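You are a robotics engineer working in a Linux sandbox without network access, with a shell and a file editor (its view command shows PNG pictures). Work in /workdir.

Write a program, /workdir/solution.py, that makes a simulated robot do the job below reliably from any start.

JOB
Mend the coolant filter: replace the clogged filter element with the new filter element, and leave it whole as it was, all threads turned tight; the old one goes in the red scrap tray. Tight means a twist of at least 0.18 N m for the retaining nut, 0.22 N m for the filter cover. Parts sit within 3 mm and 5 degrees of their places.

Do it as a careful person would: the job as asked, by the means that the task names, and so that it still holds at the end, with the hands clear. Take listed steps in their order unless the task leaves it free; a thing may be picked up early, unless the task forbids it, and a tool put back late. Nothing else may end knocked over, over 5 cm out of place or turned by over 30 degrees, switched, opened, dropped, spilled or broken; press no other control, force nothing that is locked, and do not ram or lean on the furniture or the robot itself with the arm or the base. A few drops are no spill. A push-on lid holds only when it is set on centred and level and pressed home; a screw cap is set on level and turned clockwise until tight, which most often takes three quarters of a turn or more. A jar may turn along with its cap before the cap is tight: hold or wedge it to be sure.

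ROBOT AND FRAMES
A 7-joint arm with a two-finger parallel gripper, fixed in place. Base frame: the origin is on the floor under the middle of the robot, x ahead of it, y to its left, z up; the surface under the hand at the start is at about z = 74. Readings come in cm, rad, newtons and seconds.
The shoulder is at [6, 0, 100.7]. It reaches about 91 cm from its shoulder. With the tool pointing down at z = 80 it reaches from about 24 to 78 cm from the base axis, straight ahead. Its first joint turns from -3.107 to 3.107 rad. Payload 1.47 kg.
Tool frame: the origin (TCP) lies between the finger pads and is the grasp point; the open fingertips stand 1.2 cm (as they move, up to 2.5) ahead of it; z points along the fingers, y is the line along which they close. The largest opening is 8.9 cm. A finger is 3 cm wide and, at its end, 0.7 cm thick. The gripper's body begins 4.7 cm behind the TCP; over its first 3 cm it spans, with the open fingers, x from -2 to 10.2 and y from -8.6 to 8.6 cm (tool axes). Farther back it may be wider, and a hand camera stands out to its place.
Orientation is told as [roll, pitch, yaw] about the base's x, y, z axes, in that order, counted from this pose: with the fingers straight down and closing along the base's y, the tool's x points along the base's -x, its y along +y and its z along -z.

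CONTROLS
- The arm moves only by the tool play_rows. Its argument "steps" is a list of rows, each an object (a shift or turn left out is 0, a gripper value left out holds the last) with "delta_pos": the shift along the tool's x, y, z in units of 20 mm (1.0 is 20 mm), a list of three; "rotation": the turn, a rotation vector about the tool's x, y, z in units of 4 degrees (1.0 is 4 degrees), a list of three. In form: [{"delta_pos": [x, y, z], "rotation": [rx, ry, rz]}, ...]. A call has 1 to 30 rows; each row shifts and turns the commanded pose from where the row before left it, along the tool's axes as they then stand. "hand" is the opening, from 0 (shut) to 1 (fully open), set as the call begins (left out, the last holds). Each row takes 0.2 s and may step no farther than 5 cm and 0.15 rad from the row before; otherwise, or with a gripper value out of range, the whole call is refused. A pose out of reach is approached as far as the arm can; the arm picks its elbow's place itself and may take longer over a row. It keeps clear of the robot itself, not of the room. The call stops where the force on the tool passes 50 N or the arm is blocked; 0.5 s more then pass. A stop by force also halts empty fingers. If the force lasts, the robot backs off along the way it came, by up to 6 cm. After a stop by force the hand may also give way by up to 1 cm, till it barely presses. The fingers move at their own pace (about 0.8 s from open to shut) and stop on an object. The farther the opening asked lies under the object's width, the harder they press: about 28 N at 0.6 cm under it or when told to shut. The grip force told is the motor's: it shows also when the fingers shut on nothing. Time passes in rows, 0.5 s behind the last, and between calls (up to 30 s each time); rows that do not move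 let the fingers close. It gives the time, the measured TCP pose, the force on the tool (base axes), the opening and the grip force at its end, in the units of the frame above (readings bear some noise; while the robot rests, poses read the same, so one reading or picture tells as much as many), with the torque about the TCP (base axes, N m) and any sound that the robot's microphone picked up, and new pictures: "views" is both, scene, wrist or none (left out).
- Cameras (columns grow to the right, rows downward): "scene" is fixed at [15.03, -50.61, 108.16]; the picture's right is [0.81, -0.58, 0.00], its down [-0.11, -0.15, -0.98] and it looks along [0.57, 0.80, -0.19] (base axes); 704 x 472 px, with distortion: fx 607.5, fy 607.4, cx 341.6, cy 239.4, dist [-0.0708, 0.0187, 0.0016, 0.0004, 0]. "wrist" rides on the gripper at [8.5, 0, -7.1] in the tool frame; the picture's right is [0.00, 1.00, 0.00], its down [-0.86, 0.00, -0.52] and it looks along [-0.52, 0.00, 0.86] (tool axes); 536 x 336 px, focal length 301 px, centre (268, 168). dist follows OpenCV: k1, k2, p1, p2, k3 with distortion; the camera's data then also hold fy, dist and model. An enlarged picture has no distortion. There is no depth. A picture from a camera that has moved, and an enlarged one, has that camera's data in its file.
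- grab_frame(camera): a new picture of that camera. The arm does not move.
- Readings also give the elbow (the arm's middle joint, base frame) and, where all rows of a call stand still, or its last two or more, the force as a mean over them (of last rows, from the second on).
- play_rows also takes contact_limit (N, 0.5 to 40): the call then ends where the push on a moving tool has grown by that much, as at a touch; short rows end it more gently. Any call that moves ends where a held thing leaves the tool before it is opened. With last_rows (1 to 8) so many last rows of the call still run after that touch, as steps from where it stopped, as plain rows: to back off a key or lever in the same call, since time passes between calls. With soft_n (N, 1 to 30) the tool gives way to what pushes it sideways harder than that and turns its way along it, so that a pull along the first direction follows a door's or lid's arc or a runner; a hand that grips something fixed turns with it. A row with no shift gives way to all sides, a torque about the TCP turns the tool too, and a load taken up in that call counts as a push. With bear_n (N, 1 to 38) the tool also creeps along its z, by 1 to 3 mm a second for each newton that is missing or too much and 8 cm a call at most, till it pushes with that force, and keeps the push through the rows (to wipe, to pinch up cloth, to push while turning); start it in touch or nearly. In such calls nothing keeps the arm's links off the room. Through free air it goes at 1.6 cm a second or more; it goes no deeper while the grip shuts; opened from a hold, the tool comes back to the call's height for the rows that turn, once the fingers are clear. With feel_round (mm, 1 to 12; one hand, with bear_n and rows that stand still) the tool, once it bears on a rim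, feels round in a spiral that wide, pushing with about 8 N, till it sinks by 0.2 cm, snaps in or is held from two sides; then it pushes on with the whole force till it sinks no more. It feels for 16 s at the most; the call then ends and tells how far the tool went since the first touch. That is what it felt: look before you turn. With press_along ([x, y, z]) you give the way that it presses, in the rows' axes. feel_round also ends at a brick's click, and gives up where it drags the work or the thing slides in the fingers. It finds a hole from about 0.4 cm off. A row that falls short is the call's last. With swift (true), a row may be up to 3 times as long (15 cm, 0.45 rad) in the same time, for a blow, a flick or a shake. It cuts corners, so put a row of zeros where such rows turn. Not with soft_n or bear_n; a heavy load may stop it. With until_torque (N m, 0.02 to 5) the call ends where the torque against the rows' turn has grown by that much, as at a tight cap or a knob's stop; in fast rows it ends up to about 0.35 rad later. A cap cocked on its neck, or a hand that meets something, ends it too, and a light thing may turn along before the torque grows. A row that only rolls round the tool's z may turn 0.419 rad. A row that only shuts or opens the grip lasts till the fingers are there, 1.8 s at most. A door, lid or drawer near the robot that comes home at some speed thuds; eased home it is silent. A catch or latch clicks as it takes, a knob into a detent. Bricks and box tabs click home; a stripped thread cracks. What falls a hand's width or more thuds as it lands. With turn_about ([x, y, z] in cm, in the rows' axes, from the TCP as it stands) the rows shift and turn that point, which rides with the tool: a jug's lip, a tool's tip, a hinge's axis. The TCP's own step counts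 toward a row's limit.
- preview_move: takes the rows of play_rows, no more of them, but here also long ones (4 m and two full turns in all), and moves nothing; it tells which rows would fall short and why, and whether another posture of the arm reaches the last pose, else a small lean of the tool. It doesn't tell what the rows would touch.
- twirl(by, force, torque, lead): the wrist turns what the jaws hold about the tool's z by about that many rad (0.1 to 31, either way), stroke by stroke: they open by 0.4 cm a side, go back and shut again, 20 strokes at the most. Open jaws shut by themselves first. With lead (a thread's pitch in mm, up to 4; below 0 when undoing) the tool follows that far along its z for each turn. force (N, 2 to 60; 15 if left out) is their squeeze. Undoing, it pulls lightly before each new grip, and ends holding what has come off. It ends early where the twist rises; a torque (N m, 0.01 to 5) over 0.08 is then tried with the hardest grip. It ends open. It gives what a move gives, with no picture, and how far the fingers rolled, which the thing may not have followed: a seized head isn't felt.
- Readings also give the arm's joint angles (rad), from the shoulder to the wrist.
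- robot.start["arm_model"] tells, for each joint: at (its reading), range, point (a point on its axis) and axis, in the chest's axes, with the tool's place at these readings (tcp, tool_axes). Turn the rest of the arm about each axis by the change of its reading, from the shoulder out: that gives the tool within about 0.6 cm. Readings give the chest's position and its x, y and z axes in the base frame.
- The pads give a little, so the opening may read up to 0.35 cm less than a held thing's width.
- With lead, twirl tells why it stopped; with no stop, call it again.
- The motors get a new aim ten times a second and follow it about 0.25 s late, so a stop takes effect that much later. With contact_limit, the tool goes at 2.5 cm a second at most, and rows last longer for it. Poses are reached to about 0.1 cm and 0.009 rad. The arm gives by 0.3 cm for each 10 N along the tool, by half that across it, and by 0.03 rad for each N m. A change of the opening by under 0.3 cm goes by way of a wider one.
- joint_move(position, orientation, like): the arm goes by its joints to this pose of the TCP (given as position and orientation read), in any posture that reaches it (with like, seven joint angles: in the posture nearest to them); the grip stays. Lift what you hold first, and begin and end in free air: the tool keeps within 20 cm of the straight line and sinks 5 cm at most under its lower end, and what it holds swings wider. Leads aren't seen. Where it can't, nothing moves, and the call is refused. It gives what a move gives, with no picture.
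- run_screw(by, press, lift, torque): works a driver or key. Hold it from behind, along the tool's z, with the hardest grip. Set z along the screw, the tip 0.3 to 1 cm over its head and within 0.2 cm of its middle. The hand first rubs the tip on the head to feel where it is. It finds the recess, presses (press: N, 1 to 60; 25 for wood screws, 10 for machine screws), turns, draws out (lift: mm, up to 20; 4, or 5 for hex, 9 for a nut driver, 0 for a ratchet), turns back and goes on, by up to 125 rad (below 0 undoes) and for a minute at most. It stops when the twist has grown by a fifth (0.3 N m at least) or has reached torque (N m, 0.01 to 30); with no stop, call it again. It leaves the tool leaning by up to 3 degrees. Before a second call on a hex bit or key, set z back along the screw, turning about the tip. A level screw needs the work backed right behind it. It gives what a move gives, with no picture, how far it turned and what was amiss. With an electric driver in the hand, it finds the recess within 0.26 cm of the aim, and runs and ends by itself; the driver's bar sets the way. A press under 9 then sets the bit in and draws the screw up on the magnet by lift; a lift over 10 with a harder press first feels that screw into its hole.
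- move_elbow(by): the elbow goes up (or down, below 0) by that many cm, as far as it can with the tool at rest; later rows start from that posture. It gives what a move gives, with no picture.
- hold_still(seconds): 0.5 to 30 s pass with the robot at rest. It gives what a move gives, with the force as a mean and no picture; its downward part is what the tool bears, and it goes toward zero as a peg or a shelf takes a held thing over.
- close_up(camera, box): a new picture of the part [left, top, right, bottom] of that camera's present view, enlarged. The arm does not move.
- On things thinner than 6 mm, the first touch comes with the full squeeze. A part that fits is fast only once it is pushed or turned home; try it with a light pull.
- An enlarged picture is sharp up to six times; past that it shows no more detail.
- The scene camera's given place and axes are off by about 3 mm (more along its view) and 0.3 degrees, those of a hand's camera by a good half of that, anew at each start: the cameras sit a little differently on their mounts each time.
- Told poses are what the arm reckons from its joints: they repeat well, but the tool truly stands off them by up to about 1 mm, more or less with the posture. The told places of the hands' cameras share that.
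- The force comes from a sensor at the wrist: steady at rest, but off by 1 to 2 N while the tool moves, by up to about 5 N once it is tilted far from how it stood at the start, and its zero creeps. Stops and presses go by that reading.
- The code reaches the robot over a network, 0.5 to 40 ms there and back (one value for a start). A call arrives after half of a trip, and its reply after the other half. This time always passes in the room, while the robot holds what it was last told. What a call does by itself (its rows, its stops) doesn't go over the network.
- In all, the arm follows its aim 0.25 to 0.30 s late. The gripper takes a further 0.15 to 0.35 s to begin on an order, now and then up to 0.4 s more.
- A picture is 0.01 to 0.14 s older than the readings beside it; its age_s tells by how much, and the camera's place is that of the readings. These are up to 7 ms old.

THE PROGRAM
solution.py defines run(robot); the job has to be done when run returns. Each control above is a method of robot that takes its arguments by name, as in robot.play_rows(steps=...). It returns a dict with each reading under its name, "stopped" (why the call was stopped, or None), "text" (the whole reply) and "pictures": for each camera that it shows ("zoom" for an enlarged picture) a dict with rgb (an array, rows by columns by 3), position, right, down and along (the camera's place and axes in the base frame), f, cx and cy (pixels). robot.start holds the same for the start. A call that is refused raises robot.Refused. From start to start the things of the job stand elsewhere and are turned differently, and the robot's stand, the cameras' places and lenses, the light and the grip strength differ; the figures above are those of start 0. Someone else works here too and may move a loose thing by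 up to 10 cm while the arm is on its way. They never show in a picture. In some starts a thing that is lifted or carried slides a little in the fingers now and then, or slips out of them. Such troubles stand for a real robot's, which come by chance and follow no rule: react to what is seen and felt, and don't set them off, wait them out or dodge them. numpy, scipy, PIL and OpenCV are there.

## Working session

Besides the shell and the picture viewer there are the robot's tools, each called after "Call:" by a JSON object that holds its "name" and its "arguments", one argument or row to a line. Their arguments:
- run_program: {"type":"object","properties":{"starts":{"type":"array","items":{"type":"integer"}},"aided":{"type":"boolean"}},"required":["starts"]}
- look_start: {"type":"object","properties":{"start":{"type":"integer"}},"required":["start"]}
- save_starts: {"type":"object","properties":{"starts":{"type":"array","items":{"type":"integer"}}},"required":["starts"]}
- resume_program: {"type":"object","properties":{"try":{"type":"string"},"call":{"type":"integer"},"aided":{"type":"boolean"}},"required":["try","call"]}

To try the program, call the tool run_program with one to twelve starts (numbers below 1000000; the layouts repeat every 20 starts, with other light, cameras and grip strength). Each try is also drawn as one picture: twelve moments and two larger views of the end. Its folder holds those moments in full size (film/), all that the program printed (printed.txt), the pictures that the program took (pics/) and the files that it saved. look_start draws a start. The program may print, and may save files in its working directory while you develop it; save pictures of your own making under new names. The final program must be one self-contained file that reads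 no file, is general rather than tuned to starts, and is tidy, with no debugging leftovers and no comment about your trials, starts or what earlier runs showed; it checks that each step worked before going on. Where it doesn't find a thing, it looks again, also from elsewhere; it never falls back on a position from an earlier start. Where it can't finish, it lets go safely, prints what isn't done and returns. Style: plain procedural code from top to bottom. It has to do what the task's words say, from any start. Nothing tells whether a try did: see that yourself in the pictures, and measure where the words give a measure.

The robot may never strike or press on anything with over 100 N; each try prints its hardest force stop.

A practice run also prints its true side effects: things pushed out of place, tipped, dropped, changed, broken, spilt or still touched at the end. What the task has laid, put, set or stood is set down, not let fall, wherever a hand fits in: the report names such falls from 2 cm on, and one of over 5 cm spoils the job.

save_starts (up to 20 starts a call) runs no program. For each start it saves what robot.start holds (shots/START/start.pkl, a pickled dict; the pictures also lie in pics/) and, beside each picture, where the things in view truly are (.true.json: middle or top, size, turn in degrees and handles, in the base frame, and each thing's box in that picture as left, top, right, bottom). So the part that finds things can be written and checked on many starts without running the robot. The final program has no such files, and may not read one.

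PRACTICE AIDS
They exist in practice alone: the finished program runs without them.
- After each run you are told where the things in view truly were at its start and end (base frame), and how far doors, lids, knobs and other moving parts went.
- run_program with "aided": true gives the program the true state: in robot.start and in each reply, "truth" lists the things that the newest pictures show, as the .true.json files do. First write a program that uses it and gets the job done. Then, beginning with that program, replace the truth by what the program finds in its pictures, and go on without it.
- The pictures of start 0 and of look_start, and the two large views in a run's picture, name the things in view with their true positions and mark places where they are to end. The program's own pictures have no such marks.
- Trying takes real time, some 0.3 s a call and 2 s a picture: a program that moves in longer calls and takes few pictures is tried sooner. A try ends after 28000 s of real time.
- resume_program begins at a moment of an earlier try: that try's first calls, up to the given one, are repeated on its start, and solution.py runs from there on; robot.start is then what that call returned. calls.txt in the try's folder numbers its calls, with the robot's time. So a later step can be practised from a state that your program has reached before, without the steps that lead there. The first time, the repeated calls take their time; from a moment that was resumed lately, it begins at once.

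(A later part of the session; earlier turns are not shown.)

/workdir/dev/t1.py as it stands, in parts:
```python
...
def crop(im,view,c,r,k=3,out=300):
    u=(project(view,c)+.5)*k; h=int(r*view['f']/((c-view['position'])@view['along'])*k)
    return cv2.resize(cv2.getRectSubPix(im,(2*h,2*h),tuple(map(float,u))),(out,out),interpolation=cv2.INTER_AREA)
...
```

```bash
cd /workdir && sed -n 760,1100p dev/main.py; cat dev/tail.py
```

```text
    """Grips a part that sits on the filter, unscrews it as far as needed and lifts it clear of the stud."""
    point = grip_point(part)[0]
    set_hand(2 * part["radius"] + 1.8)
    travel(point + UP * 5, facing_for(STROKE / 2, point))
    if move(point, step=0.5, contact_limit=4):
        places.pop(part["name"])
        raise Mishap(f"the fingers do not get around the {part['name']}")
    for _ in range(14):
        regrip(part, STROKE / 2)
        if "thread" not in part:
            break
        stroke(part, STROKE)
        if not is_screwed_on():
            break
    else:
        raise Mishap(f"the {part['name']} does not come off")
    places[part["name"]] = state["position"] - UP * (part["grip"] + part["height"] / 2), UP
    hold(part)
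    if move(on_post(STUD_TOP + 1.5 + part["height"] + part["grip"]), step=0.5, contact_limit=10):
        state["held"] = None
        raise Mishap(f"the {part['name']} sticks on the filter")


def pick(part):
    """Takes the part from above, wherever and however it is."""
    for attempt in range(8):
        if state["held"]:
            return
        if part["name"] not in places:
            find(part)
        centre, axis = places[part["name"]]
        if is_on_post(centre) and axis[2] > 0.995:
            return take_off_post(part)
        width = reach_for(part, attempt)
        if width and close_on(part, width):
            if part is NUT and abs(places[part["name"]][1][2]) > 0.7:
                flange_up = state["reading"]["opening"] > 2.8
                places[part["name"]] = places[part["name"]][0], -UP if flange_up else UP
            hold(part)
            rise(3, step=1.0)
            return
        if width:
            set_hand(width + 2.4)
            places.pop(part["name"])
        rise(6)
    raise Mishap(f"the {part['name']} cannot be gripped")


def lower_to(point):
    """Lowers the held part until it rests at this point of the bench or tray, lets go and rises."""
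    held = state["held"]
    axis = state["axes"] @ held["axis"]
    centre = resting(held["part"], point, axis)
    goal = centre - state["axes"] @ held["centre"]
    move(goal + UP * 3)
    if not move(goal - UP * 1.0, step=0.2, contact_limit=3) or state["position"][2] > goal[2] + 2.2:
        raise Mishap(f"the {held['part']['name']} does not come to rest where it should")
    state["held"] = None
    places[held["part"]["name"]] = centre, axis
    set_hand(held["width"] + 2)
    rise(9)


def put(point, facing=None):
    """Carries the held part to this point and sets it down as it hangs."""
    held = state["held"]
    goal = resting(held["part"], point, state["axes"] @ held["axis"]) + UP * held["centre"][2]
    travel(goal + UP * 3, best_facing(goal, held["width"] + 2) if facing is None else facing)
    lower_to(point)


def turning_place(part):
    """A bare spot and a facing at which hand and arm have room for both slanting grips."""
    held, state["held"] = state["held"], None
    spots = state["spots"]
    options = []
    for facing in np.arange(0, 2 * np.pi, np.pi / 8):
        cost = 0.5 * np.maximum(8 - state["room"], 0) + 0.5 * np.maximum(8 - distance(spots + UP), 0)
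        cost += 0.02 * np.linalg.norm(spots - on_post(0), axis=1)
        for tilt in (CAMERA_LOW, 0, CAMERA_HIGH):
            axes = tool_axes(facing, tilt)
            cost += crowding(spots + UP * 3, axes, 2 * part["radius"] + 3)
            stretch = np.linalg.norm(spots + UP * 3 - 25 * axes[:, 2] - state["shoulder"], axis=1)
            cost += 0.1 * np.maximum(np.abs(stretch - 48) - 10, 0)
        options += [(cost[k] + 0.2 * abs(wrist_at(facing, spots[k])), spots[k], facing) for k in np.argsort(cost)[:2]]
    state["held"] = held
    for _, point, facing in sorted(options, key=lambda option: option[0]):
        roll = state["reading"]["joint angles"][6] - wrist_at(facing, point)
        poses = [(state["position"], tool_axes(heading() + roll * k)) for k in (1 / 3, 2 / 3, 1)]
        poses += [(point + UP * height, tool_axes(facing, tilt)) for height, tilt in (
            (14, 0), (14, CAMERA_LOW), (4, CAMERA_LOW), (14, CAMERA_LOW), (14, CAMERA_HIGH), (4, CAMERA_HIGH))]
        if "would fall short" not in state["robot"].preview_move(steps=rows_to(poses)[0]):
            return point, facing
    raise Mishap(f"no room to stand the {part['name']} up")


def quarter_turn(part):
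    """Stands the held part up if it lies, or lays it down if it is upside down, by a slanting grip."""
    held = state["held"]
    lying = abs(held["axis"][2]) < 0.7
    first, second = (CAMERA_LOW, CAMERA_HIGH) if lying else (CAMERA_HIGH, CAMERA_LOW)
    point, facing = turning_place(part)
    if not is_two_ended(part) and held["axis"][0] < 0:
        held["axis"] = -held["axis"]
    put(point, facing + bearing(held["axis"]) if lying else facing)
    travel(above(point, max(10, part["height"] + 4)), facing)
    expected = places[part["name"]][1]
    if not spot(look(), part) or abs(places[part["name"]][1] @ expected) < 0.9:
        return
    centre, axis = places[part["name"]]
    axis = axis * np.sign(axis @ expected)
    places[part["name"]] = centre, axis
    facing = bearing(axis) if lying else facing
    grip = centre - tool_axes(facing, first) @ part["aslant"]
    grip[2] = max(grip[2], state["bench"] + 2.9)
    set_hand(2 * part["radius"] + 2.2)
    move(above(grip, 14), turn=wrap(facing - heading()), tilt=first)
    move(grip + UP * 5)
    move(grip, step=0.3, contact_limit=3)
    if not close_on(part, 2 * part["radius"]):
        raise Mishap(f"the slanting grip missed the {part['name']}")
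    hold(part)
    move(above(grip, 14), step=1.5)
    move(above(point, 14), tilt=second)
    lower_to(point)
    move(above(state["position"], 16), tilt=0)


def take_upright(part):
    for _ in range(5):
        pick(part)
        axis = state["held"]["axis"]
        if (-axis[2] if is_two_ended(part) else abs(axis[2])) > 0.7:
            return
        quarter_turn(part)
    raise Mishap(f"the {part['name']} cannot be stood up")


# ---------------------------------------------------------------- the steps of the job

def park(part):
    """Stands the part on a free spot of the bench."""
    take_upright(part)
    put(free_spot())
    if not spot(look(), part) or places[part["name"]][1][2] < 0.98:
        raise Mishap(f"the {part['name']} does not stand where it was put")


def scrap(part):
    """Sets the part down in the middle of the scrap tray."""
    pick(part)
    for _ in range(3):
        point = within_reach(above(places[TRAY["name"]][0], 20))
        travel(point, best_facing(above(point, 6), 6))
        if not spot(look(), TRAY):
            find(TRAY)
        elif is_over(TRAY, point, 2):
            break
    put(places[TRAY["name"]][0])
    view = look()
    if not spot(view, part) or not is_over(TRAY, places[part["name"]][0], 1):
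        raise Mishap(f"the {part['name']} is not in the tray")


def bring_over_post(part):
    """Holds the part upright over the stud and checks that it sits true in the fingers."""
    take_upright(part)
    point = on_post(STUD_TOP + 2 + part["height"] + part["grip"])
    travel(point, facing_for(-STROKE / 2, point))
    wind_wrist(-STROKE / 2)
    position, axes = measured()
    view = look()
    score, centre, axis = best_of(
        refine(view, part, position - UP * (part["grip"] + part["height"] / 2 + slid), UP,
               [axes[:, 0] * 0.6, UP * 0.7], axes[:, 1] * 0.08) for slid in (0, 0.8))
    off = (centre - axis * part["height"] / 2 - position) @ axes[:, 0]
    if score > 0.33 and abs(off) > 0.6:
        raise Mishap(f"the {part['name']} sits askew in the fingers")


def check_seated(part, tolerance):
    """Lets go of a fitted part and feels whether its top is at the right height."""
    state["held"] = None
    set_hand(2 * part["radius"] + 2)
    top = part["seat"] + part["height"]
    off = feel_top(top) - top
    places[part["name"]] = seated(part)[0] + UP * off, UP
    if abs(off) > tolerance:
        raise Mishap(f"the {part['name']} is not down on its seat")


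def slide_on(part):
    """Guides the element down the post onto its seat."""
    bring_over_post(part)
    home = on_post(part["seat"] + part["height"] + part["grip"])
    for _ in range(3):
        stuck = move(state["position"] * FLAT + UP * (home[2] + 5), step=0.2, contact_limit=10, soft_n=1)
        if not stuck:
            move(state["position"] * FLAT + UP * (home[2] - 0.6), step=0.3, contact_limit=5, soft_n=1)
            break
        play([], bear_n=6, feel_round=4)
    if state["position"][2] > home[2] + 2:
        raise Mishap(f"the {part['name']} does not go down the post")
    check_seated(part, 0.3)


def start_thread(part):
    """Sets the held part on its thread and turns until a light pull shows that the thread has taken."""
    home = on_post(part["seat"] + part["height"] + part["grip"])
    for attempt in range(3):
        if not move(state["position"] * FLAT + UP * (home[2] - 0.3), step=0.2, contact_limit=5, soft_n=1):
            raise Mishap(f"the {part['name']} does not meet its thread")
        if attempt:
            play([], bear_n=6, feel_round=3)
        rise(-0.15)
        stroke(part, -STROKE, rate=0.17, until_torque=0.15)
        rise(0.1)
        if is_screwed_on():
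            return
        rise(0.3)
        wind_wrist(-STROKE / 2)
    raise Mishap(f"the {part['name']}'s thread does not take")


def pull_tight(part):
    """Turns on in small steps, reading the twist. Tells whether it came up to what is wanted."""
    twists = []
    for _ in range(24):
        move(turn=-0.04)
        twists.append(state["reading"]["ft_torque"][2] - state["idle twist"])
        if twists[-1] > part["twist"]:
            return True
        if len(twists) > 5 and max(twists[-4:]) < 0.07:
            return False
    return max(twists) > 0.8 * part["twist"]    # the fingers slip round at this twist


def screw_on(part):
    """Screws the part down stroke by stroke and pulls it tight."""
    bring_over_post(part)
    start_thread(part)
    state["held"] = None
    home = on_post(part["seat"] + part["height"] + part["grip"])
    set_hand(2 * part["radius"] + 1.4)
    move(home + UP * (part["thread"] - part["pitch"]))
    for _ in range(14):
        regrip(part, -STROKE / 2)
        if stroke(part, -STROKE, rate=0.17, until_torque=0.1):
            regrip(part, min(state["reading"]["joint angles"][6], 1.5))
            if pull_tight(part):
                return check_seated(part, 0.25)
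    raise Mishap(f"the {part['name']} does not come tight")


def get_clear():
    """After a mishap: opens empty fingers, lifts the hand clear and turns it straight down."""
    if not state["held"]:
        set_hand(state["reading"]["opening"] + 2)
    height = state["position"][2] - state["bench"]
    rise(max(2, 16 - height, 25 - height if "post" in state and is_on_post(state["position"]) else 0), step=1.0)
    move(tilt=0)


def persist(step, *parts):
    """Does a step, and does it again after a mishap; a part that is to be fitted is first stood on the bench."""
    for attempt in range(5):
        try:
            if attempt:
                get_clear()
                if step in (slide_on, screw_on):
                    park(*parts)
            return step(*parts)
        except Mishap as mishap:
            last = mishap
    raise last


def withdraw():
    """Sets down whatever is still held and takes the hand away from the work."""
    get_clear()
    if state["held"]:
        put(free_spot())
    move(above(state["position"], CEILING))
    set_hand(8.9)


def run(robot):
    state.clear()
    state.update(robot=robot, reading=robot.start, held=None, tilt=0.0, bench=ROUGH_BENCH,
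                 shoulder=np.array(robot.start["chest position"]) + (6, 0, 0))
    state["position"], state["axes"] = measured()
    steps = [("find the things", survey),
             ("take the cover off", park, COVER),
             ("take the nut off", park, NUT),
             ("put the clogged element in the scrap tray", scrap, OLD),
             ("fit the new element", slide_on, NEW),
             ("screw the nut tight", screw_on, NUT),
             ("screw the cover tight", screw_on, COVER)]
    try:
        while steps:
            persist(*steps[0][1:])
            steps.pop(0)
    except (Mishap, robot.Refused) as trouble:
        print(f"Stopped: {trouble}. Not done: {'; '.join(step[0] for step in steps)}.")
    try:
        withdraw()
    except (Mishap, robot.Refused) as trouble:
        print(f"The hand could not be withdrawn: {trouble}.")


# ================= development only
import pickle, time as _time, traceback as _tb
_log = open("log.txt", "w")
def L(*a, out=False):
    s = " ".join(str(np.round(x, 2)) if isinstance(x, (float, np.ndarray, np.floating)) else str(x) for x in a)
    s = f"[{state['reading']['time']:.0f}] " + s
    _log.write(s + "\n"); _log.flush()
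    if out: print(s)
def _short(x):
    if isinstance(x, dict) and "name" in x: return x["name"]
    if isinstance(x, dict) and "rgb" in x: return f"v{x.get('n')}"
    if isinstance(x, (tuple, list)): return "(" + ",".join(str(_short(y)) for y in x[:4]) + ")"
    if isinstance(x, (float, np.ndarray, np.floating)): return np.round(x, 2)
    return x
def _wrap(name, result=True):
    f = globals()[name]
    def g(*a, **k):
        if not result: L(">", name, *map(_short, a))
        r = f(*a, **k)
        if result: L(" ", name, *map(_short, a), "=", _short(r))
        return r
    globals()[name] = g
for _n in "fit_near fit_on_post spot feel_top free_spot close_on reach_for pull_tight turning_place".split(): _wrap(_n)
for _n in "survey park scrap slide_on screw_on find quarter_turn put get_clear bring_over_post start_thread".split(): _wrap(_n, False)
_look = look; _count = [0]
def look():
    v = _look(); v["n"] = _count[0]; _count[0] += 1
    return v
_play = play
def play(poses, **o):
    try: return _play(poses, **o)
    finally:
        r = state["reading"]
        L("     play", len(poses), o or "", "->", *r["position"], "F", *r["force"], "Tz", r["ft_torque"][2], "op", r["opening"], "j7", r["joint angles"][6], (r["stopped"] or "")[:40], r.get("sound", ""))
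_init = Mishap.__init__
def _minit(self, m):
    _init(self, m); L("MISHAP", m, out=True)
Mishap.__init__ = _minit
_reach = reach_for
def reach_for(part, attempt):
    before = places[part["name"]]; r = _reach(part, attempt)
    if not r: L("reach failed", part["name"], "dz", state["position"][2] - before[0][2], "was", _short(before), "now", _short(places.get(part["name"], "-")), out=True)
    return r
_best = best_of
_run = run
_survey = survey
def survey():
    _survey(); L("survey", state["bench"], state["post"], state["camera"], {k: _short(v) for k, v in places.items()})
    pickle.dump({k: state[k] for k in ("bench", "post", "camera", "cast", "spots", "room", "shoulder")} | {"places": places}, open("state.pkl", "wb"))
_refine = refine
def refine(view, thing, centre, axis, shifts, turns=(), spread=1.0):
    r = _refine(view, thing, centre, axis, shifts, turns, spread)
    if state["held"] and state["held"]["part"] is thing:
        p, A = measured(); L("  inhand", thing["name"], r[0], A.T @ (r[1] - p), A.T @ r[2])
    return r
```

```bash
cd /workdir && ls runs | tail -30; echo; tail -45 runs/020_start8/log.txt | cut -c1-220
```

```text
015_start10
015_start11
015_start12
015_start13
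015_start14
015_start15
015_start17
015_start18
015_start19
015_start20
015_start25
015_start9
016_start10
017_start10
017_start8
018_start10
019_start10
019_start3
020_start0
020_start13
020_start15
020_start16
020_start17
020_start18
020_start19
020_start2
020_start25
020_start5
020_start6
020_start8

[280]   fit_near v13 clogged element [ 67.45 -21.24  78.09] [ 0.   -0.01  1.  ] = (0.78,[ 67.2  -21.09  78.09],[0. 0. 1.])
[280]   spot v13 clogged element = True
[280] > slide_on new element
[280] > bring_over_post new element
[281]      play 0 {'hand': 0.7191011235955056} -> 67.35 -21.06 89.9 F -0.2 -0.1 0.2 Tz 0.0 op 6.4 j7 2.53  
[285] MISHAP the arm was held up
[285]      play 18  -> 27.74 -45.79 89.63 F 0.1 0.2 0.3 Tz 0.0 op 6.4 j7 2.44  
[285] > get_clear
[286]      play 0 {'hand': 0.9438202247191011} -> 27.76 -45.79 89.62 F -0.3 0.2 0.1 Tz 0.0 op 8.4 j7 2.44  
[288]      play 2  -> 27.83 -45.78 91.59 F -0.2 -0.3 0.4 Tz 0.0 op 8.4 j7 2.46  
[288]      play 1  -> 27.81 -45.79 91.58 F -0.1 -0.1 0.1 Tz 0.0 op 8.4 j7 2.46  
[288] > park new element
[290]      play 0 {'hand': 0.7191011235955056} -> 27.81 -45.8 91.58 F 0.0 0.0 0.1 Tz -0.01 op 6.4 j7 2.46  
[290] MISHAP the arm was held up
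[290]      play 2  -> 27.5 -45.88 91.49 F -0.2 -0.2 0.5 Tz 0.0 op 6.4 j7 2.45  
[290] > get_clear
[292]      play 0 {'hand': 0.9438202247191011} -> 27.53 -45.98 91.5 F 0.1 0.0 0.2 Tz 0.0 op 8.4 j7 2.45  
[293]      play 2  -> 27.53 -45.91 93.52 F 0.0 0.0 0.3 Tz -0.01 op 8.4 j7 2.46  
[294]      play 1  -> 27.51 -45.91 93.49 F -0.2 0.1 0.2 Tz -0.01 op 8.4 j7 2.46  
[294] > park new element
[295]      play 0 {'hand': 0.7191011235955056} -> 27.5 -45.91 93.49 F -0.3 0.2 0.2 Tz -0.01 op 6.4 j7 2.46  
[296] MISHAP the arm was held up
[296]      play 3  -> 27.15 -46.09 93.05 F -0.2 -0.4 0.4 Tz 0.0 op 6.4 j7 2.48  
[296] > get_clear
[297]      play 0 {'hand': 0.9438202247191011} -> 27.06 -46.12 93.06 F 0.0 -0.1 0.3 Tz 0.0 op 8.4 j7 2.48  
[298]      play 2  -> 27.11 -46.13 95.06 F -0.2 0.2 -0.2 Tz -0.01 op 8.4 j7 2.49  
[299]      play 1  -> 27.11 -46.12 95.07 F -0.3 -0.1 -0.1 Tz -0.01 op 8.4 j7 2.49  
[299] > park new element
[300]      play 0 {'hand': 0.7191011235955056} -> 27.11 -46.12 95.07 F -0.1 -0.1 0.0 Tz -0.01 op 6.4 j7 2.49  
[301] MISHAP the arm was held up
[301]      play 3  -> 26.92 -46.19 94.73 F -0.1 -0.7 0.1 Tz 0.01 op 6.4 j7 2.53  
[301] > get_clear
[302]      play 0 {'hand': 0.9438202247191011} -> 26.86 -46.19 94.76 F -0.3 -0.4 -0.1 Tz 0.0 op 8.4 j7 2.53  
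[303]      play 2  -> 26.87 -46.2 96.75 F -0.2 0.4 -0.1 Tz -0.01 op 8.4 j7 2.54  
[304]      play 1  -> 26.86 -46.19 96.73 F -0.4 0.2 0.0 Tz -0.01 op 8.4 j7 2.54  
[304] > park new element
[305]      play 0 {'hand': 0.7191011235955056} -> 26.86 -46.19 96.72 F -0.2 0.0 0.0 Tz 0.0 op 6.4 j7 2.54  
[306] MISHAP the arm was held up
[306]      play 3  -> 26.89 -46.33 96.5 F 0.1 0.2 0.1 Tz 0.0 op 6.4 j7 2.54  
[306] > get_clear
[308]      play 0 {'hand': 0.9438202247191011} -> 26.88 -46.32 96.5 F -0.2 0.0 0.4 Tz 0.01 op 8.4 j7 2.54  
[308]      play 2  -> 26.83 -46.28 98.55 F 0.2 0.1 -0.2 Tz 0.0 op 8.4 j7 2.55  
[309]      play 1  -> 26.83 -46.28 98.53 F 0.0 -0.1 0.0 Tz -0.01 op 8.4 j7 2.55  
[310]      play 2  -> 26.91 -46.25 104.12 F 0.2 -0.1 0.1 Tz -0.01 op 8.4 j7 2.63  
[311]      play 0 {'hand': 1.0} -> 26.87 -46.26 104.12 F -0.1 0.1 0.0 Tz -0.01 op 8.88 j7 2.63  
```

```bash
cd /workdir && for s in 0 6 18 8; do echo "== $s"; grep -n -B12 -A3 "sticks on" runs/020_start$s/log.txt | cut -c1-200; done
```

```text
== 0
119-[177]   close_on retaining nut 2.7 = True
120-[180]      play 13  -> 61.97 5.08 89.0 F 0.2 2.7 1.3 Tz 0.01 op 2.68 j7 -2.5  
121-[181]      play 1  -> 61.97 5.08 89.0 F 4.0 2.6 -5.9 Tz 0.01 op 2.68 j7 -2.5  
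122-[181]      play 1  -> 61.97 5.08 89.0 F 0.4 2.9 1.3 Tz 0.01 op 2.68 j7 -2.5  
123-[182]      play 0 {'hand': 0.46067415730337075} -> 61.99 4.95 88.97 F -0.1 -0.2 0.1 Tz 0.0 op 4.12 j7 -2.5  
124-[186]      play 13  -> 62.03 4.98 88.93 F -0.5 0.2 0.3 Tz 0.0 op 4.12 j7 2.17  
125-[187]      play 0 {'hand': 0.0} -> 62.01 5.03 88.91 F 0.4 0.9 0.3 Tz 0.0 op 2.64 j7 2.17  
126-[187]   close_on retaining nut 2.7 = True
127-[190]      play 13  -> 61.98 4.99 89.02 F 0.1 0.6 0.3 Tz 0.0 op 2.64 j7 -2.51  
128-[191]      play 1  -> 61.97 4.97 89.49 F -0.1 0.1 -0.8 Tz -0.01 op 2.64 j7 -2.51  
129-[192]      play 1  -> 62.0 5.04 89.02 F 1.2 0.8 -1.6 Tz -0.01 op 2.64 j7 -2.51  
130-[193]      play 5 {'contact_limit': 10} -> 62.04 4.97 89.09 F 1.0 -0.6 0.4 Tz 0.0 op 2.6 j7 -2.51 stopped in row 3: the force on the tool  
131:[193] MISHAP the retaining nut sticks on the filter
132-[193] > get_clear
133-[194]      play 0 {'hand': 0.5168539325842696} -> 61.96 5.04 89.09 F -0.2 0.0 0.0 Tz 0.0 op 4.56 j7 -2.51  
134-[197]      play 10  -> 61.94 4.94 99.01 F 0.2 0.2 0.0 Tz 0.0 op 4.56 j7 -2.46  
== 6
120-[177]   close_on retaining nut 2.7 = True
121-[180]      play 13  -> 62.05 -0.01 88.92 F -0.3 -2.4 -0.1 Tz -0.03 op 2.68 j7 -2.5  
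122-[181]      play 1  -> 62.05 -0.01 88.92 F 3.3 -2.9 -7.0 Tz -0.03 op 2.68 j7 -2.5  
123-[182]      play 1  -> 62.05 -0.01 88.92 F -0.2 -2.7 -0.1 Tz -0.02 op 2.68 j7 -2.5  
124-[183]      play 0 {'hand': 0.46067415730337075} -> 62.05 0.08 88.93 F 0.4 0.1 0.1 Tz 0.0 op 4.12 j7 -2.5  
125-[187]      play 13  -> 62.1 0.04 88.91 F 0.1 0.0 0.2 Tz -0.01 op 4.12 j7 2.11  
126-[188]      play 0 {'hand': 0.0} -> 62.09 0.03 88.9 F 0.4 -0.3 -0.1 Tz -0.01 op 2.65 j7 2.11  
127-[188]   close_on retaining nut 2.7 = True
128-[191]      play 13  -> 62.07 0.04 88.96 F 0.0 -0.1 0.1 Tz 0.0 op 2.65 j7 -2.5  
129-[192]      play 1  -> 62.04 0.09 89.46 F 0.2 0.1 -0.8 Tz 0.0 op 2.65 j7 -2.49  
130-[193]      play 1  -> 62.03 0.01 88.99 F 0.4 -0.8 -1.7 Tz 0.0 op 2.65 j7 -2.5  
131-[194]      play 5 {'contact_limit': 10} -> 62.03 0.0 88.98 F 2.3 -0.2 -3.4 Tz -0.01 op 2.59 j7 -2.5 stopped in row 3: the force on the tool  
132:[194] MISHAP the retaining nut sticks on the filter
133-[194] > get_clear
134-[195]      play 0 {'hand': 0.5157303370786517} -> 62.06 0.05 88.99 F 0.5 0.3 0.1 Tz 0.0 op 4.55 j7 -2.5  
135-[198]      play 11  -> 62.05 0.06 99.09 F 0.1 0.4 0.2 Tz 0.01 op 4.55 j7 -2.46  
== 18
119-[179]   close_on retaining nut 2.7 = True
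120-[182]      play 13  -> 56.91 5.09 88.9 F -0.7 2.3 0.5 Tz -0.02 op 2.68 j7 -2.5  
121-[183]      play 1  -> 56.91 5.09 88.9 F 3.0 2.5 -6.9 Tz 0.0 op 2.68 j7 -2.5  
122-[184]      play 1  -> 56.91 5.09 88.9 F -0.9 2.4 0.4 Tz 0.02 op 2.68 j7 -2.5  
123-[185]      play 0 {'hand': 0.46067415730337075} -> 57.01 5.02 88.91 F 0.4 0.0 0.3 Tz 0.0 op 4.12 j7 -2.5  
124-[188]      play 13  -> 57.01 5.04 88.96 F 0.0 -0.2 0.1 Tz 0.0 op 4.12 j7 2.07  
125-[190]      play 0 {'hand': 0.0} -> 56.96 5.03 88.85 F -0.7 0.9 0.1 Tz -0.01 op 2.6 j7 2.06  
126-[190]   close_on retaining nut 2.7 = True
127-[193]      play 13  -> 56.98 5.03 89.03 F 0.1 0.2 0.3 Tz 0.0 op 2.6 j7 -2.5  
128-[193]      play 1  -> 56.93 5.01 89.41 F 0.3 0.1 -0.5 Tz 0.0 op 2.6 j7 -2.49  
129-[194]      play 1  -> 57.01 5.03 88.95 F 0.9 0.3 -1.3 Tz 0.01 op 2.6 j7 -2.5  
130-[195]      play 5 {'contact_limit': 10} -> 57.02 5.03 88.93 F 0.8 0.3 -1.2 Tz 0.0 op 2.6 j7 -2.5 stopped in row 3: the force on the tool  
131:[195] MISHAP the retaining nut sticks on the filter
132-[195] > get_clear
133-[197]      play 0 {'hand': 0.5168539325842696} -> 57.02 5.02 88.94 F 0.1 0.0 0.4 Tz 0.0 op 4.56 j7 -2.5  
134-[199]      play 11  -> 56.94 5.02 99.02 F 0.0 0.1 0.1 Tz 0.0 op 4.56 j7 -2.43  
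== 8
47-[78]   close_on filter cover 5.8 = True
48-[81]      play 13  -> 47.37 -40.24 88.49 F 0.1 2.6 0.2 Tz -0.05 op 5.84 j7 -2.5  
49-[82]      play 1  -> 47.37 -40.24 88.49 F 3.0 0.4 -6.4 Tz -0.01 op 5.84 j7 -2.5  
50-[82]      play 1  -> 47.37 -40.24 88.49 F 0.4 2.4 -0.1 Tz 0.0 op 5.84 j7 -2.5  
51-[84]      play 0 {'hand': 0.8089887640449437} -> 47.33 -40.36 88.49 F -0.1 0.3 -0.1 Tz 0.0 op 7.24 j7 -2.49  
52-[87]      play 13  -> 47.24 -40.36 88.4 F -0.2 -0.5 0.1 Tz 0.0 op 7.24 j7 2.2  
53-[89]      play 0 {'hand': 0.0} -> 47.27 -40.32 88.43 F -0.4 0.4 0.2 Tz 0.01 op 5.84 j7 2.19  
54-[89]   close_on filter cover 5.8 = True
55-[92]      play 13  -> 47.31 -40.27 88.57 F 0.6 2.2 0.2 Tz 0.01 op 5.84 j7 -2.52  
56-[93]      play 1  -> 47.31 -40.46 89.1 F 0.0 -0.3 -0.4 Tz 0.0 op 5.84 j7 -2.52  
57-[94]      play 1  -> 47.36 -40.19 88.56 F 0.1 2.4 -0.4 Tz -0.03 op 5.84 j7 -2.52  
58-[95]      play 20 {'contact_limit': 10} -> 47.36 -40.19 88.53 F 0.8 1.2 -0.4 Tz -0.04 op 5.84 j7 -2.52 stopped in row 3: the force on the tool  
59:[95] MISHAP the filter cover sticks on the filter
60-[95] > get_clear
61-[96]      play 0 {'hand': 0.8808988764044944} -> 47.33 -40.41 88.61 F 0.0 0.0 0.1 Tz 0.01 op 7.84 j7 -2.52  
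62-[99]      play 11  -> 47.38 -40.24 99.19 F -0.1 -0.3 0.5 Tz 0.0 op 7.84 j7 -2.57  
```

```bash
cd /workdir && ls runs/020_start8; grep -n "" runs/020_start8/calls.txt | sed -n '150,175p' | cut -c1-200; grep -v "play " runs/020_start8/log.txt | head -40 | cut -c1-400
```

```text
calls.txt
film
film.png
log.txt
pics
printed.txt
solution.py
state.pkl
150:150 247.5 s play_rows
151:151 248.5 s play_rows
152:152 251.9 s play_rows
153:153 254.1 s play_rows
154:154 254.9 s play_rows
155:155 257.5 s play_rows
156:156 259.0 s play_rows
157:157 259.8 s play_rows
158:158 261.2 s play_rows
159:159 266.0 s play_rows
160:160 266.9 s play_rows
161:161 269.5 s play_rows
162:162 270.3 s play_rows
163:163 270.3 s grab_frame
164:164 272.3 s play_rows
165:165 273.1 s play_rows
166:166 277.1 s play_rows
167:167 278.3 s play_rows
168:168 279.5 s play_rows
169:169 279.6 s grab_frame
170:170 281.1 s play_rows
171:171 285.3 s play_rows
172:172 286.5 s play_rows
173:173 287.5 s play_rows
174:174 288.3 s play_rows
175:175 289.7 s play_rows
[0] > survey
[38]   feel_top 15.0 = 15.14
[38] survey 74.09 [ 47.36 -40.37   0.  ] [-0.    0.15 -0.06 -0.    0.    0.  ] {'filter': '([ 47.36 -40.37  74.69],[0.7  0.71 0.  ])', 'filter cover': '([ 47.36 -40.37  83.59],[0. 0. 1.])', 'retaining nut': '([ 47.36 -40.37  86.19],[0. 0. 1.])', 'clogged element': '([ 47.36 -40.37  81.69],[0. 0. 1.])', 'leaflet': '([ 59.53 -48.16  74.19],[-0.59 -0.81  0.  ])', 'scrap tray': '([ 67.01 -21.37  77.59
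[38] > park filter cover
[55]   close_on filter cover 5.8 = True
[66]   close_on filter cover 5.8 = True
[78]   close_on filter cover 5.8 = True
[89]   close_on filter cover 5.8 = True
[95] MISHAP the filter cover sticks on the filter
[95] > get_clear
[100] > park filter cover
[100] > find filter cover
[104]   fit_near v9 filter cover [ 52.45 -60.95  76.99] [-0.38  0.93  0.  ] = (0.27,[ 52.46 -60.93  76.99],[-0.37  0.93  0.  ])
[104]   fit_on_post v9 filter cover = (0.72,[ 47.36 -40.37  84.04],[0. 0. 1.])
[104]   spot v9 filter cover = True
[118]   close_on filter cover 5.8 = True
[127]   free_spot = [ 36.36 -29.37  74.09]
[127] > put [ 36.36 -29.37  74.09]
[139]   fit_near v10 filter cover [ 36.36 -29.37  79.59] [ 0.   -0.01  1.  ] = (0.73,[ 36.27 -29.52  79.59],[0. 0. 1.])
[139]   spot v10 filter cover = True
[139] > park retaining nut
[152]   close_on retaining nut 2.7 = True
[163]   close_on retaining nut 2.7 = True
[174]   close_on retaining nut 2.7 = True
[184]   close_on retaining nut 2.7 = True
[195]   close_on retaining nut 2.7 = True
[206]   close_on retaining nut 2.7 = True
[217]   close_on retaining nut 2.7 = True
[228]   close_on retaining nut 2.7 = True
[234]   free_spot = [ 46.36 -17.37  74.09]
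[234] > put [ 46.36 -17.37  74.09]
[246]   fit_near v11 retaining nut [ 46.36 -17.37  74.99] [-0. -0.  1.] = (0.74,[ 46.36 -17.3   74.99],[0. 0. 1.])
[246]   spot v11 retaining nut = True
[246] > scrap clogged element
[261]   close_on clogged element 4.0 = True
[270]   spot v12 scrap tray = True
[270] > put [ 67.45 -21.24  77.59]
[280]   fit_near v13 clogged element [ 67.45 -21.24  78.09] [ 0.   -0.01  1.  ] = (0.78,[ 67.2  -21.09  78.09],[0. 0. 1.])
[280]   spot v13 clogged element = True
[280] > slide_on new element
```

```bash
cd /workdir && cp solution.py dev/sol_020.py && cat > solution.py <<'E'
def run(robot):
    r = robot.start
    print(r["joint angles"], r["position"], r["elbow"], r["orientation"])
    print(r["text"][:900])
    print(r.get("arm_model"))
    print(robot.preview_move(steps=[{"delta_pos":[0,0,0]}])["text"][:500])
E
grep -n "j7" runs/020_start8/log.txt | sed -n '1,16p' | cut -c1-140
```

```text
2:[1]      play 0 {'hand': 1.0} -> 39.19 0.01 109.12 F 0.1 0.0 -0.1 Tz 0.0 op 8.88 j7 -2.41  
3:[12]      play 9  -> 47.66 -40.72 103.34 F 0.1 -0.3 -0.4 Tz 0.0 op 8.88 j7 2.4  
4:[13]      play 1  -> 47.63 -40.72 103.94 F 0.1 -0.2 0.1 Tz -0.01 op 8.88 j7 2.4  
5:[14]      play 5  -> 47.63 -40.76 103.92 F -0.2 -0.2 -0.1 Tz -0.01 op 8.88 j7 0.84  
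6:[15]      play 1  -> 47.19 -40.32 103.94 F 0.0 -0.1 0.4 Tz 0.01 op 8.88 j7 0.84  
7:[16]      play 1  -> 47.18 -40.31 104.06 F 0.2 -0.3 0.0 Tz 0.0 op 8.88 j7 0.84  
8:[17]      play 5  -> 47.23 -40.31 104.03 F -0.1 -0.4 0.1 Tz 0.0 op 8.88 j7 -0.76  
9:[18]      play 1  -> 47.26 -40.39 103.97 F 0.1 -0.3 0.0 Tz 0.0 op 8.88 j7 -0.76  
10:[19]      play 1  -> 47.27 -40.39 104.11 F 0.0 -0.1 0.1 Tz 0.0 op 8.88 j7 -0.76  
11:[21]      play 5  -> 47.26 -40.44 104.13 F 0.0 -0.5 0.1 Tz 0.0 op 8.88 j7 -2.34  
12:[22]      play 1  -> 47.33 -40.32 104.11 F 0.0 0.2 0.3 Tz 0.0 op 8.88 j7 -2.34  
13:[23]      play 4  -> 47.36 -40.33 94.1 F 0.2 -0.3 0.7 Tz 0.0 op 8.88 j7 -2.18  
14:[24]      play 1  -> 47.34 -40.31 94.05 F -0.1 0.2 0.0 Tz 0.0 op 8.88 j7 -2.18  
15:[26]      play 6  -> 47.33 -40.38 94.07 F 0.1 0.1 -0.2 Tz -0.01 op 8.88 j7 -0.1  
16:[26]      play 1  -> 47.33 -40.37 94.01 F 0.0 -0.1 0.0 Tz -0.01 op 8.88 j7 -0.1  
17:[27]      play 1  -> 47.34 -40.37 94.02 F 0.1 -0.1 0.1 Tz -0.01 op 8.88 j7 -0.1  
```

Call:
{"name": "resume_program", "arguments": {
  "try": "020_start8",
  "call": 171
}}

```text
start 8: the program ran to its end; ended at 285 s after 1 calls; force stops 0; side effects: none; picture: runs/021_start8/film.png
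truly, at the start (base frame, cm): filter element middle [23.5, -48.1, 77.6], turned 158.0 degrees; retaining nut middle [47.4, -40.3, 86.1], turned -135.0 degrees; filter cover middle [47.4, -40.3, 83.5], turned -135.0 degrees; clogged filter element middle [47.4, -40.3, 81.6], turned -135.0 degrees; red scrap tray top [67.9, -21.2, 74.4], turned -135.0 degrees
truly, at the end (base frame, cm): filter element middle [23.5, -48.1, 77.6], turned 158.0 degrees; retaining nut middle [46.5, -17.2, 74.9], turned 4.0 degrees; filter cover middle [36.4, -29.5, 79.5], turned -66.0 degrees; clogged filter element middle [67.5, -20.9, 78.0], turned -102.0 degrees; leaflet middle [66.9, -54.2, 87.3], turned -126.0 degrees
[-3.063, -0.885, 1.623, 1.944, 0.939, 1.295, 2.438] [27.76, -45.79, 89.63] [29.21, -3.42, 119.0] [0.004, -0.007, -1.054]
time: 285.3
position: [27.76, -45.79, 89.63]
orientation: [0.004, -0.007, -1.054]
force: [0.1, 0.2, 0.3]
ft_torque: [-0.03, 0.01, 0.0]
opening: 6.4
gripper_force: 0.0
joint angles: [-3.063, -0.885, 1.623, 1.944, 0.939, 1.295, 2.438]
elbow: [29.21, -3.42, 119.0]
out of reach, approached as far as the arm can: row 17 (row 17: joint 1 at its end (1 is at the shoulder); short by 2.1 cm and 0.035 rad)
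joints allow a turn about the tool's z of: [0.698, -5.411]
chest position: [-0.01, -0.01, 100.72]
chest axes: [[1.0, 0.0, 0.0], [0.0, 1.0, 0.0], [0.0, 0.0, 1.0]]
{'at': [1.42279, -0.98576, -0.80058, 2.08933, -0.66392, 1.79996, -2.41327], 'range': [[-3.05433, 3.05433], [-2.02458, 2.05949], [-3.05433, 3.05433], [-0.05236, 3.15905], [-3.05433, 3.05433], [-1.65806, 3.10669], [-3.05433, 3.05433]], 'point': [[6.0, 0.0, 0.0], [6.0, 0.0, 0.0], [2.4, -24.16, 16.18], [6.42, -22.72, 19.23], [33.43, -5.05, 33.07], [33.43, -5.05, 33.07], [39.14, 0.01, 23.4]], 'axis': [[0.0, 0.0, 1.0], [-0.9891, 0.1474, 0.0], [-0.1229, -0.8246, 0.5522], [-0.6303, 0.4947, 0.5984], [0.7267, 0.6471, 0.2306], [-0.6647, 0.7471, -0.0016], [0.0036, 0.0011, -1.0]], 'slides': [False, False, False, False, False, False, False], 'tcp': [39.2, 0.03, 8.42], 'tool_axes': [[-1.0, 0.0013, -0.0036], [0.0013, 1.0, 0.0011], [0.0036, 0.0011, -1.0]]}
every row is in reach
```

```bash
cd /workdir && cat > solution.py <<'E'
def run(robot):
    r = robot.start
    print(r["time"], r["joint angles"], r["position"], r["elbow"], r["orientation"])
    for by in (30, 30):
        try:
            r = robot.move_elbow(by=by)
            print(r["time"], r["joint angles"], r["position"], r["elbow"], r["orientation"], r["stopped"])
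            print(r["text"][-400:])
        except robot.Refused as e:
            print("refused", e)
E
```

```text
(no output)
```

Call:
{"name": "resume_program", "arguments": {
  "try": "020_start8",
  "call": 171
}}

```text
start 8: the program ran to its end; ended at 287 s after 2 calls; force stops 0; side effects: none; picture: runs/022_start8/film.png
truly, at the start (base frame, cm): filter element middle [23.5, -48.1, 77.6], turned 158.0 degrees; retaining nut middle [47.4, -40.3, 86.1], turned -135.0 degrees; filter cover middle [47.4, -40.3, 83.5], turned -135.0 degrees; clogged filter element middle [47.4, -40.3, 81.6], turned -135.0 degrees; red scrap tray top [67.9, -21.2, 74.4], turned -135.0 degrees
truly, at the end (base frame, cm): filter element middle [23.5, -48.1, 77.6], turned 158.0 degrees; retaining nut middle [46.5, -17.2, 74.9], turned 4.0 degrees; filter cover middle [36.4, -29.5, 79.5], turned -66.0 degrees; clogged filter element middle [67.5, -20.9, 78.0], turned -102.0 degrees; leaflet middle [66.9, -54.2, 87.3], turned -126.0 degrees
285.3 [-3.063, -0.885, 1.623, 1.944, 0.939, 1.295, 2.438] [27.76, -45.79, 89.63] [29.21, -3.42, 119.0] [0.004, -0.007, -1.054]
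286.2 [-3.061, -0.887, 1.623, 1.944, 0.939, 1.295, 2.438] [27.8, -45.78, 89.62] [29.21, -3.42, 119.0] [0.002, -0.007, -1.054] None
n: [27.8, -45.78, 89.62]
orientation: [0.002, -0.007, -1.054]
force: [-0.2, 0.1, 0.2]
ft_torque: [-0.01, -0.03, 0.0]
opening: 6.4
gripper_force: 0.1
joint angles: [-3.061, -0.887, 1.623, 1.944, 0.939, 1.295, 2.438]
elbow: [29.21, -3.42, 119.0]
out of reach, approached as far as the arm can: row 1
chest position: [-0.01, -0.01, 100.72]
chest axes: [[1.0, 0.0, 0.0], [0.0, 1.0, 0.0], [0.0, 0.0, 1.0]]
287.1 [-3.061, -0.887, 1.623, 1.944, 0.939, 1.295, 2.438] [27.79, -45.78, 89.62] [29.21, -3.42, 119.0] [0.002, -0.007, -1.054] None
on: [27.79, -45.78, 89.62]
orientation: [0.002, -0.007, -1.054]
force: [0.0, -0.1, 0.2]
ft_torque: [0.02, 0.0, 0.01]
opening: 6.4
gripper_force: 0.0
joint angles: [-3.061, -0.887, 1.623, 1.944, 0.939, 1.295, 2.438]
elbow: [29.21, -3.42, 119.0]
out of reach, approached as far as the arm can: row 1
chest position: [-0.01, -0.01, 100.72]
chest axes: [[1.0, 0.0, 0.0], [0.0, 1.0, 0.0], [0.0, 0.0, 1.0]]
```

```bash
cd /workdir && for s in 0 2 5 6 13 15 16 17 18 19 25; do echo "== $s"; grep  "inhand\|askew" runs/020_start$s/log.txt | cut -c1-200; done; cat runs/020_start15/printed.txt | cut -c1-250;  cat runs/020_start17/printed.txt | cut -c1-250
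```

```text
== 0
[304]   inhand new element 0.4 [-0.05 -0.01  2.76] [-0.  0. -1.]
[304]   inhand new element 0.4 [-0.04 -0.01  2.75] [-0.  0. -1.]
[346]   inhand retaining nut 0.61 [-0.15  0.    2.22] [ 0.02 -0.   -1.  ]
[346]   inhand retaining nut 0.61 [-0.15  0.    2.22] [ 0.03 -0.   -1.  ]
[484]   inhand filter cover 0.4 [ 0.   -0.01  4.5 ] [-0.01  0.   -1.  ]
[484]   inhand filter cover 0.4 [ 0.01 -0.01  4.49] [-0.01  0.   -1.  ]
== 2
[271]   inhand new element 0.35 [-0.14  0.01  2.94] [-0. -0. -1.]
[271]   inhand new element 0.35 [-0.14  0.01  2.94] [-0. -0. -1.]
[313]   inhand retaining nut 0.56 [-0.23 -0.    2.3 ] [-0.05  0.   -1.  ]
[313]   inhand retaining nut 0.56 [-0.25 -0.    2.32] [-0.04  0.   -1.  ]
[451]   inhand filter cover 0.46 [0.14 0.   4.45] [-0.01 -0.   -1.  ]
[451]   inhand filter cover 0.46 [0.14 0.   4.44] [-0.01 -0.   -1.  ]
== 5
[286]   inhand new element 0.37 [ 0.1  -0.01  2.8 ] [-0.  0. -1.]
[286]   inhand new element 0.37 [ 0.1  -0.01  2.8 ] [-0.  0. -1.]
[327]   inhand retaining nut 0.58 [-0.22 -0.    2.24] [ 0.03  0.   -1.  ]
[327]   inhand retaining nut 0.58 [-0.21 -0.    2.24] [ 0.04  0.   -1.  ]
[478]   inhand filter cover 0.61 [ 0.1  -0.02  4.69] [-0.01  0.   -1.  ]
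[478]   inhand filter cover 0.61 [ 0.09 -0.02  4.7 ] [-0.01  0.   -1.  ]
== 6
[301]   inhand new element 0.43 [0.1  0.   2.76] [ 0. -0. -1.]
[301]   inhand new element 0.43 [0.1  0.   2.76] [ 0.  0. -1.]
[344]   inhand retaining nut 0.61 [-0.21 -0.    2.23] [ 0.03  0.   -1.  ]
[344]   inhand retaining nut 0.6 [-0.19 -0.    2.21] [ 0.1  0.  -1. ]
[489]   inhand filter cover 0.5 [ 0.1  -0.01  4.41] [-0.01  0.   -1.  ]
[489]   inhand filter cover 0.5 [ 0.1  -0.01  4.42] [-0.01  0.   -1.  ]
== 13
[282]   inhand new element 0.39 [-0.1  -0.01  2.82] [-0.02  0.   -1.  ]
[282]   inhand new element 0.38 [-0.09 -0.01  2.8 ] [-0.02  0.   -1.  ]
[322]   inhand retaining nut 0.61 [-0.1   0.    2.18] [-0.01 -0.   -1.  ]
[322]   inhand retaining nut 0.61 [-0.11  0.    2.2 ] [ 0.  0. -1.]
[471]   inhand filter cover 0.54 [-0.01  0.01  4.41] [-0.01 -0.   -1.  ]
[471]   inhand filter cover 0.54 [-0.01  0.01  4.4 ] [-0.01 -0.   -1.  ]
== 15
[278]   inhand new element 0.31 [-0.49  0.    2.93] [-0.08 -0.   -1.  ]
[278]   inhand new element 0.31 [-0.49  0.    2.93] [-0.08  0.   -1.  ]
[336]   inhand retaining nut 0.45 [-0.72  0.01  2.69] [ 0.02 -0.   -1.  ]
[336]   inhand retaining nut 0.44 [-0.68  0.01  2.66] [ 0.1 -0.  -1. ]
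[336] MISHAP the retaining nut sits askew in the fingers
[367]   inhand retaining nut 0.54 [-0.04 -0.    2.14] [ 0.01  0.   -1.  ]
[367]   inhand retaining nut 0.53 [-0.21 -0.    2.31] [ 0.  0. -1.]
[510]   inhand filter cover 0.43 [ 0.08 -0.    4.5 ] [-0.01  0.   -1.  ]
[510]   inhand filter cover 0.43 [ 0.08 -0.    4.51] [-0.01 -0.   -1.  ]
== 16
[268]   inhand new element 0.32 [-0.31 -0.01  3.08] [-0.03  0.   -1.  ]
[268]   inhand new element 0.31 [-0.33 -0.01  3.11] [-0.03  0.   -1.  ]
[309]   inhand retaining nut 0.54 [-0.19  0.01  2.35] [ 0.02 -0.   -1.  ]
[309]   inhand retaining nut 0.54 [-0.19  0.01  2.35] [ 0. -0. -1.]
[442]   inhand filter cover 0.47 [-0.05  0.02  4.52] [-0.01 -0.   -1.  ]
[442]   inhand filter cover 0.47 [-0.05  0.02  4.52] [-0.01 -0.   -1.  ]
== 17
[272]   inhand new element 0.41 [0.19 0.   3.3 ] [-0. -0. -1.]
[272]   inhand new element 0.41 [0.18 0.   3.31] [-0.  0. -1.]
[427]   inhand retaining nut 0.5 [-0.15  0.01  2.36] [-0.01 -0.   -1.  ]
[427]   inhand retaining nut 0.5 [-0.19  0.01  2.4 ] [-0.01 -0.   -1.  ]
[595]   inhand filter cover 0.43 [-0.04 -0.01  4.4 ] [-0.  0. -1.]
[595]   inhand filter cover 0.44 [-0.03 -0.01  4.4 ] [-0.  0. -1.]
== 18
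[303]   inhand new element 0.44 [ 0.17 -0.    3.84] [-0.02  0.   -1.  ]
[303]   inhand new element 0.44 [ 0.16 -0.    3.84] [-0.02  0.   -1.  ]
[344]   inhand retaining nut 0.47 [-0.91  0.01  2.8 ] [-0.01 -0.   -1.  ]
[344]   inhand retaining nut 0.47 [-0.94  0.01  2.84] [-0.02 -0.   -1.  ]
[344] MISHAP the retaining nut sits askew in the fingers
[374]   inhand retaining nut 0.54 [-0.32  0.    2.37] [-0. -0. -1.]
[374]   inhand retaining nut 0.53 [-0.37  0.    2.41] [ 0.01 -0.   -1.  ]
[512]   inhand filter cover 0.51 [-0.02 -0.    4.47] [-0.01 -0.   -1.  ]
[512]   inhand filter cover 0.51 [-0.02  0.    4.47] [-0.01 -0.   -1.  ]
== 19
[265]   inhand new element 0.33 [-0.26  0.01  2.92] [-0.09 -0.   -1.  ]
[265]   inhand new element 0.33 [-0.26  0.01  2.92] [-0.09 -0.   -1.  ]
[306]   inhand retaining nut 0.57 [-0.1  0.   2.3] [-0.02 -0.   -1.  ]
[306]   inhand retaining nut 0.58 [-0.14  0.    2.33] [ 0.01 -0.   -1.  ]
[442]   inhand filter cover 0.48 [0.11 0.   4.54] [-0. -0. -1.]
[442]   inhand filter cover 0.48 [0.11 0.   4.54] [-0.  0. -1.]
== 25
[279]   inhand new element 0.37 [-0.11  0.    2.84] [-0. -0. -1.]
[279]   inhand new element 0.37 [-0.11  0.    2.84] [-0. -0. -1.]
[322]   inhand retaining nut 0.6 [-0.28  0.01  2.45] [ 0. -0. -1.]
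[322]   inhand retaining nut 0.6 [-0.22  0.01  2.4 ] [ 0.03 -0.   -1.  ]
[463]   inhand filter cover 0.5 [-0.06  0.01  4.5 ] [-0.01 -0.   -1.  ]
[463]   inhand filter cover 0.5 [-0.06  0.01  4.5 ] [-0.01 -0.   -1.  ]
[311] reach failed retaining nut dz 3.86 was ([45.14 11.99 74.9 ],[0. 0. 1.]) now ([42.72 18.99 74.9 ],[0. 0. 1.])
[336] MISHAP the retaining nut sits askew in the fingers
[311] MISHAP the retaining nut slipped out of the fingers
[380] reach failed retaining nut dz 3.85 was ([ 47.   -14.98  74.89],[0.09 0.08 0.99]) now ([ 45.18 -20.73  75.34],[-0.88  0.48  0.  ])
[385] reach failed retaining nut dz 10.67 was ([ 45.18 -20.73  75.34],[-0.88  0.48  0.  ]) now ([ 45.16 -21.32  74.89],[0. 0. 1.])
```

```bash
cd /workdir && ls runs/020_start18/pics | grep png | tr '\n' ' '; grep -n "v[0-9]* \|askew" runs/020_start18/log.txt | cut -c1-120 | tail -32
```

```text
000_scene.png 000_wrist.png 004_wrist.png 006_wrist.png 011_wrist.png 015_wrist.png 020_wrist.png 022_wrist.png 025_wrist.png 029_wrist.png 081_wrist.png 153_wrist.png 181_wrist.png 197_wrist.png 204_wrist.png 207_wrist.png 210_wrist.png 213_wrist.png 222_wrist.png 236_wrist.png 239_wrist.png 242_wrist.png 248_wrist.png 258_wrist.png 262_wrist.png 266_wrist.png 269_wrist.png 275_wrist.png 335_wrist.png 338_wrist.png 341_wrist.png 350_wrist.png 189:[269]   spot v11 scrap tray = True
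196:[278]   fit_near v12 clogged element [58.17 32.9  77.97] [0. 0. 1.] = (0.79,[58.21 32.97 77.97],[0. 0. 1.])
197:[278]   spot v12 clogged element = True
202:[283]   fit_near v13 new element [ 49.63 -12.92  77.57] [0. 0. 1.] = (0.63,[ 49.59 -13.16  77.57],[0. 0. 1.])
203:[283]   spot v13 new element = True
206:[287]   fit_near v14 new element [ 49.59 -13.16  77.57] [0. 0. 1.] = (0.51,[ 49.62 -13.13  77.57],[0. 0. 1.])
207:[287]   spot v14 new element = True
210:[290]   fit_near v15 new element [ 49.62 -13.13  77.57] [0. 0. 1.] = (0.36,[ 49.61 -13.15  77.57],[0. 0. 1.])
211:[290]   fit_on_post v15 new element = (0.0,[56.97  5.03 81.57],[0. 0. 1.])
212:[290]   spot v15 new element = True
238:[330]   fit_near v17 retaining nut [ 63.98 -14.14  74.87] [0. 0. 1.] = (0.74,[ 64.01 -14.15  74.87],[0. 0. 1.])
239:[330]   spot v17 retaining nut = True
242:[335]   fit_near v18 retaining nut [ 64.01 -14.15  74.87] [0. 0. 1.] = (0.73,[ 64.   -14.13  74.87],[0. 0. 1.])
243:[335]   spot v18 retaining nut = True
246:[337]   fit_near v19 retaining nut [ 64.   -14.13  74.87] [0. 0. 1.] = (0.76,[ 64.01 -14.16  74.87],[0. 0. 1.])
247:[337]   spot v19 retaining nut = True
257:[344] MISHAP the retaining nut sits askew in the fingers
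270:[357]   fit_near v21 retaining nut [ 47.97 -11.97  74.87] [ 0. -0.  1.] = (0.75,[ 47.95 -11.95  74.87],[0. 0. 1.])
271:[357]   spot v21 retaining nut = True
277:[360]   fit_near v22 retaining nut [ 47.95 -11.95  74.87] [0. 0. 1.] = (0.74,[ 47.96 -11.94  74.87],[0. 0. 1.])
278:[360]   spot v22 retaining nut = True
281:[364]   fit_near v23 retaining nut [ 47.96 -11.94  74.87] [0. 0. 1.] = (0.76,[ 47.97 -11.95  74.87],[0. 0. 1.])
282:[364]   spot v23 retaining nut = True
285:[367]   fit_near v24 retaining nut [ 47.97 -11.95  74.87] [0. 0. 1.] = (0.77,[ 47.98 -11.97  74.87],[0. 0. 1.])
286:[367]   spot v24 retaining nut = True
363:[493]   fit_near v26 filter cover [42.08  4.06 79.47] [0. 0. 1.] = (0.62,[42.03  4.06 79.47],[0. 0. 1.])
364:[493]   spot v26 filter cover = True
367:[497]   fit_near v27 filter cover [42.03  4.06 79.47] [0. 0. 1.] = (0.57,[42.03  4.05 79.47],[0. 0. 1.])
368:[497]   spot v27 filter cover = True
371:[500]   fit_near v28 filter cover [42.03  4.05 79.47] [0. 0. 1.] = (0.45,[42.04  4.04 79.47],[0. 0. 1.])
372:[500]   fit_on_post v28 filter cover = (0.0,[56.97  5.03 83.47],[0. 0. 1.])
373:[500]   spot v28 filter cover = True
```

```bash
cd /workdir && python3 - <<'E'
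from PIL import Image
fs=["242","248","269","275"]
W=Image.new("RGB",(4*400,400))
for i,f in enumerate(fs):
    im=Image.open(f"runs/020_start18/pics/{f}_wrist.png").crop((208,180,328,300)).resize((400,400),Image.LANCZOS)
    W.paste(im,(400*i,0))
W.save("dev/m.png")
E
```

```text
(no output)
```

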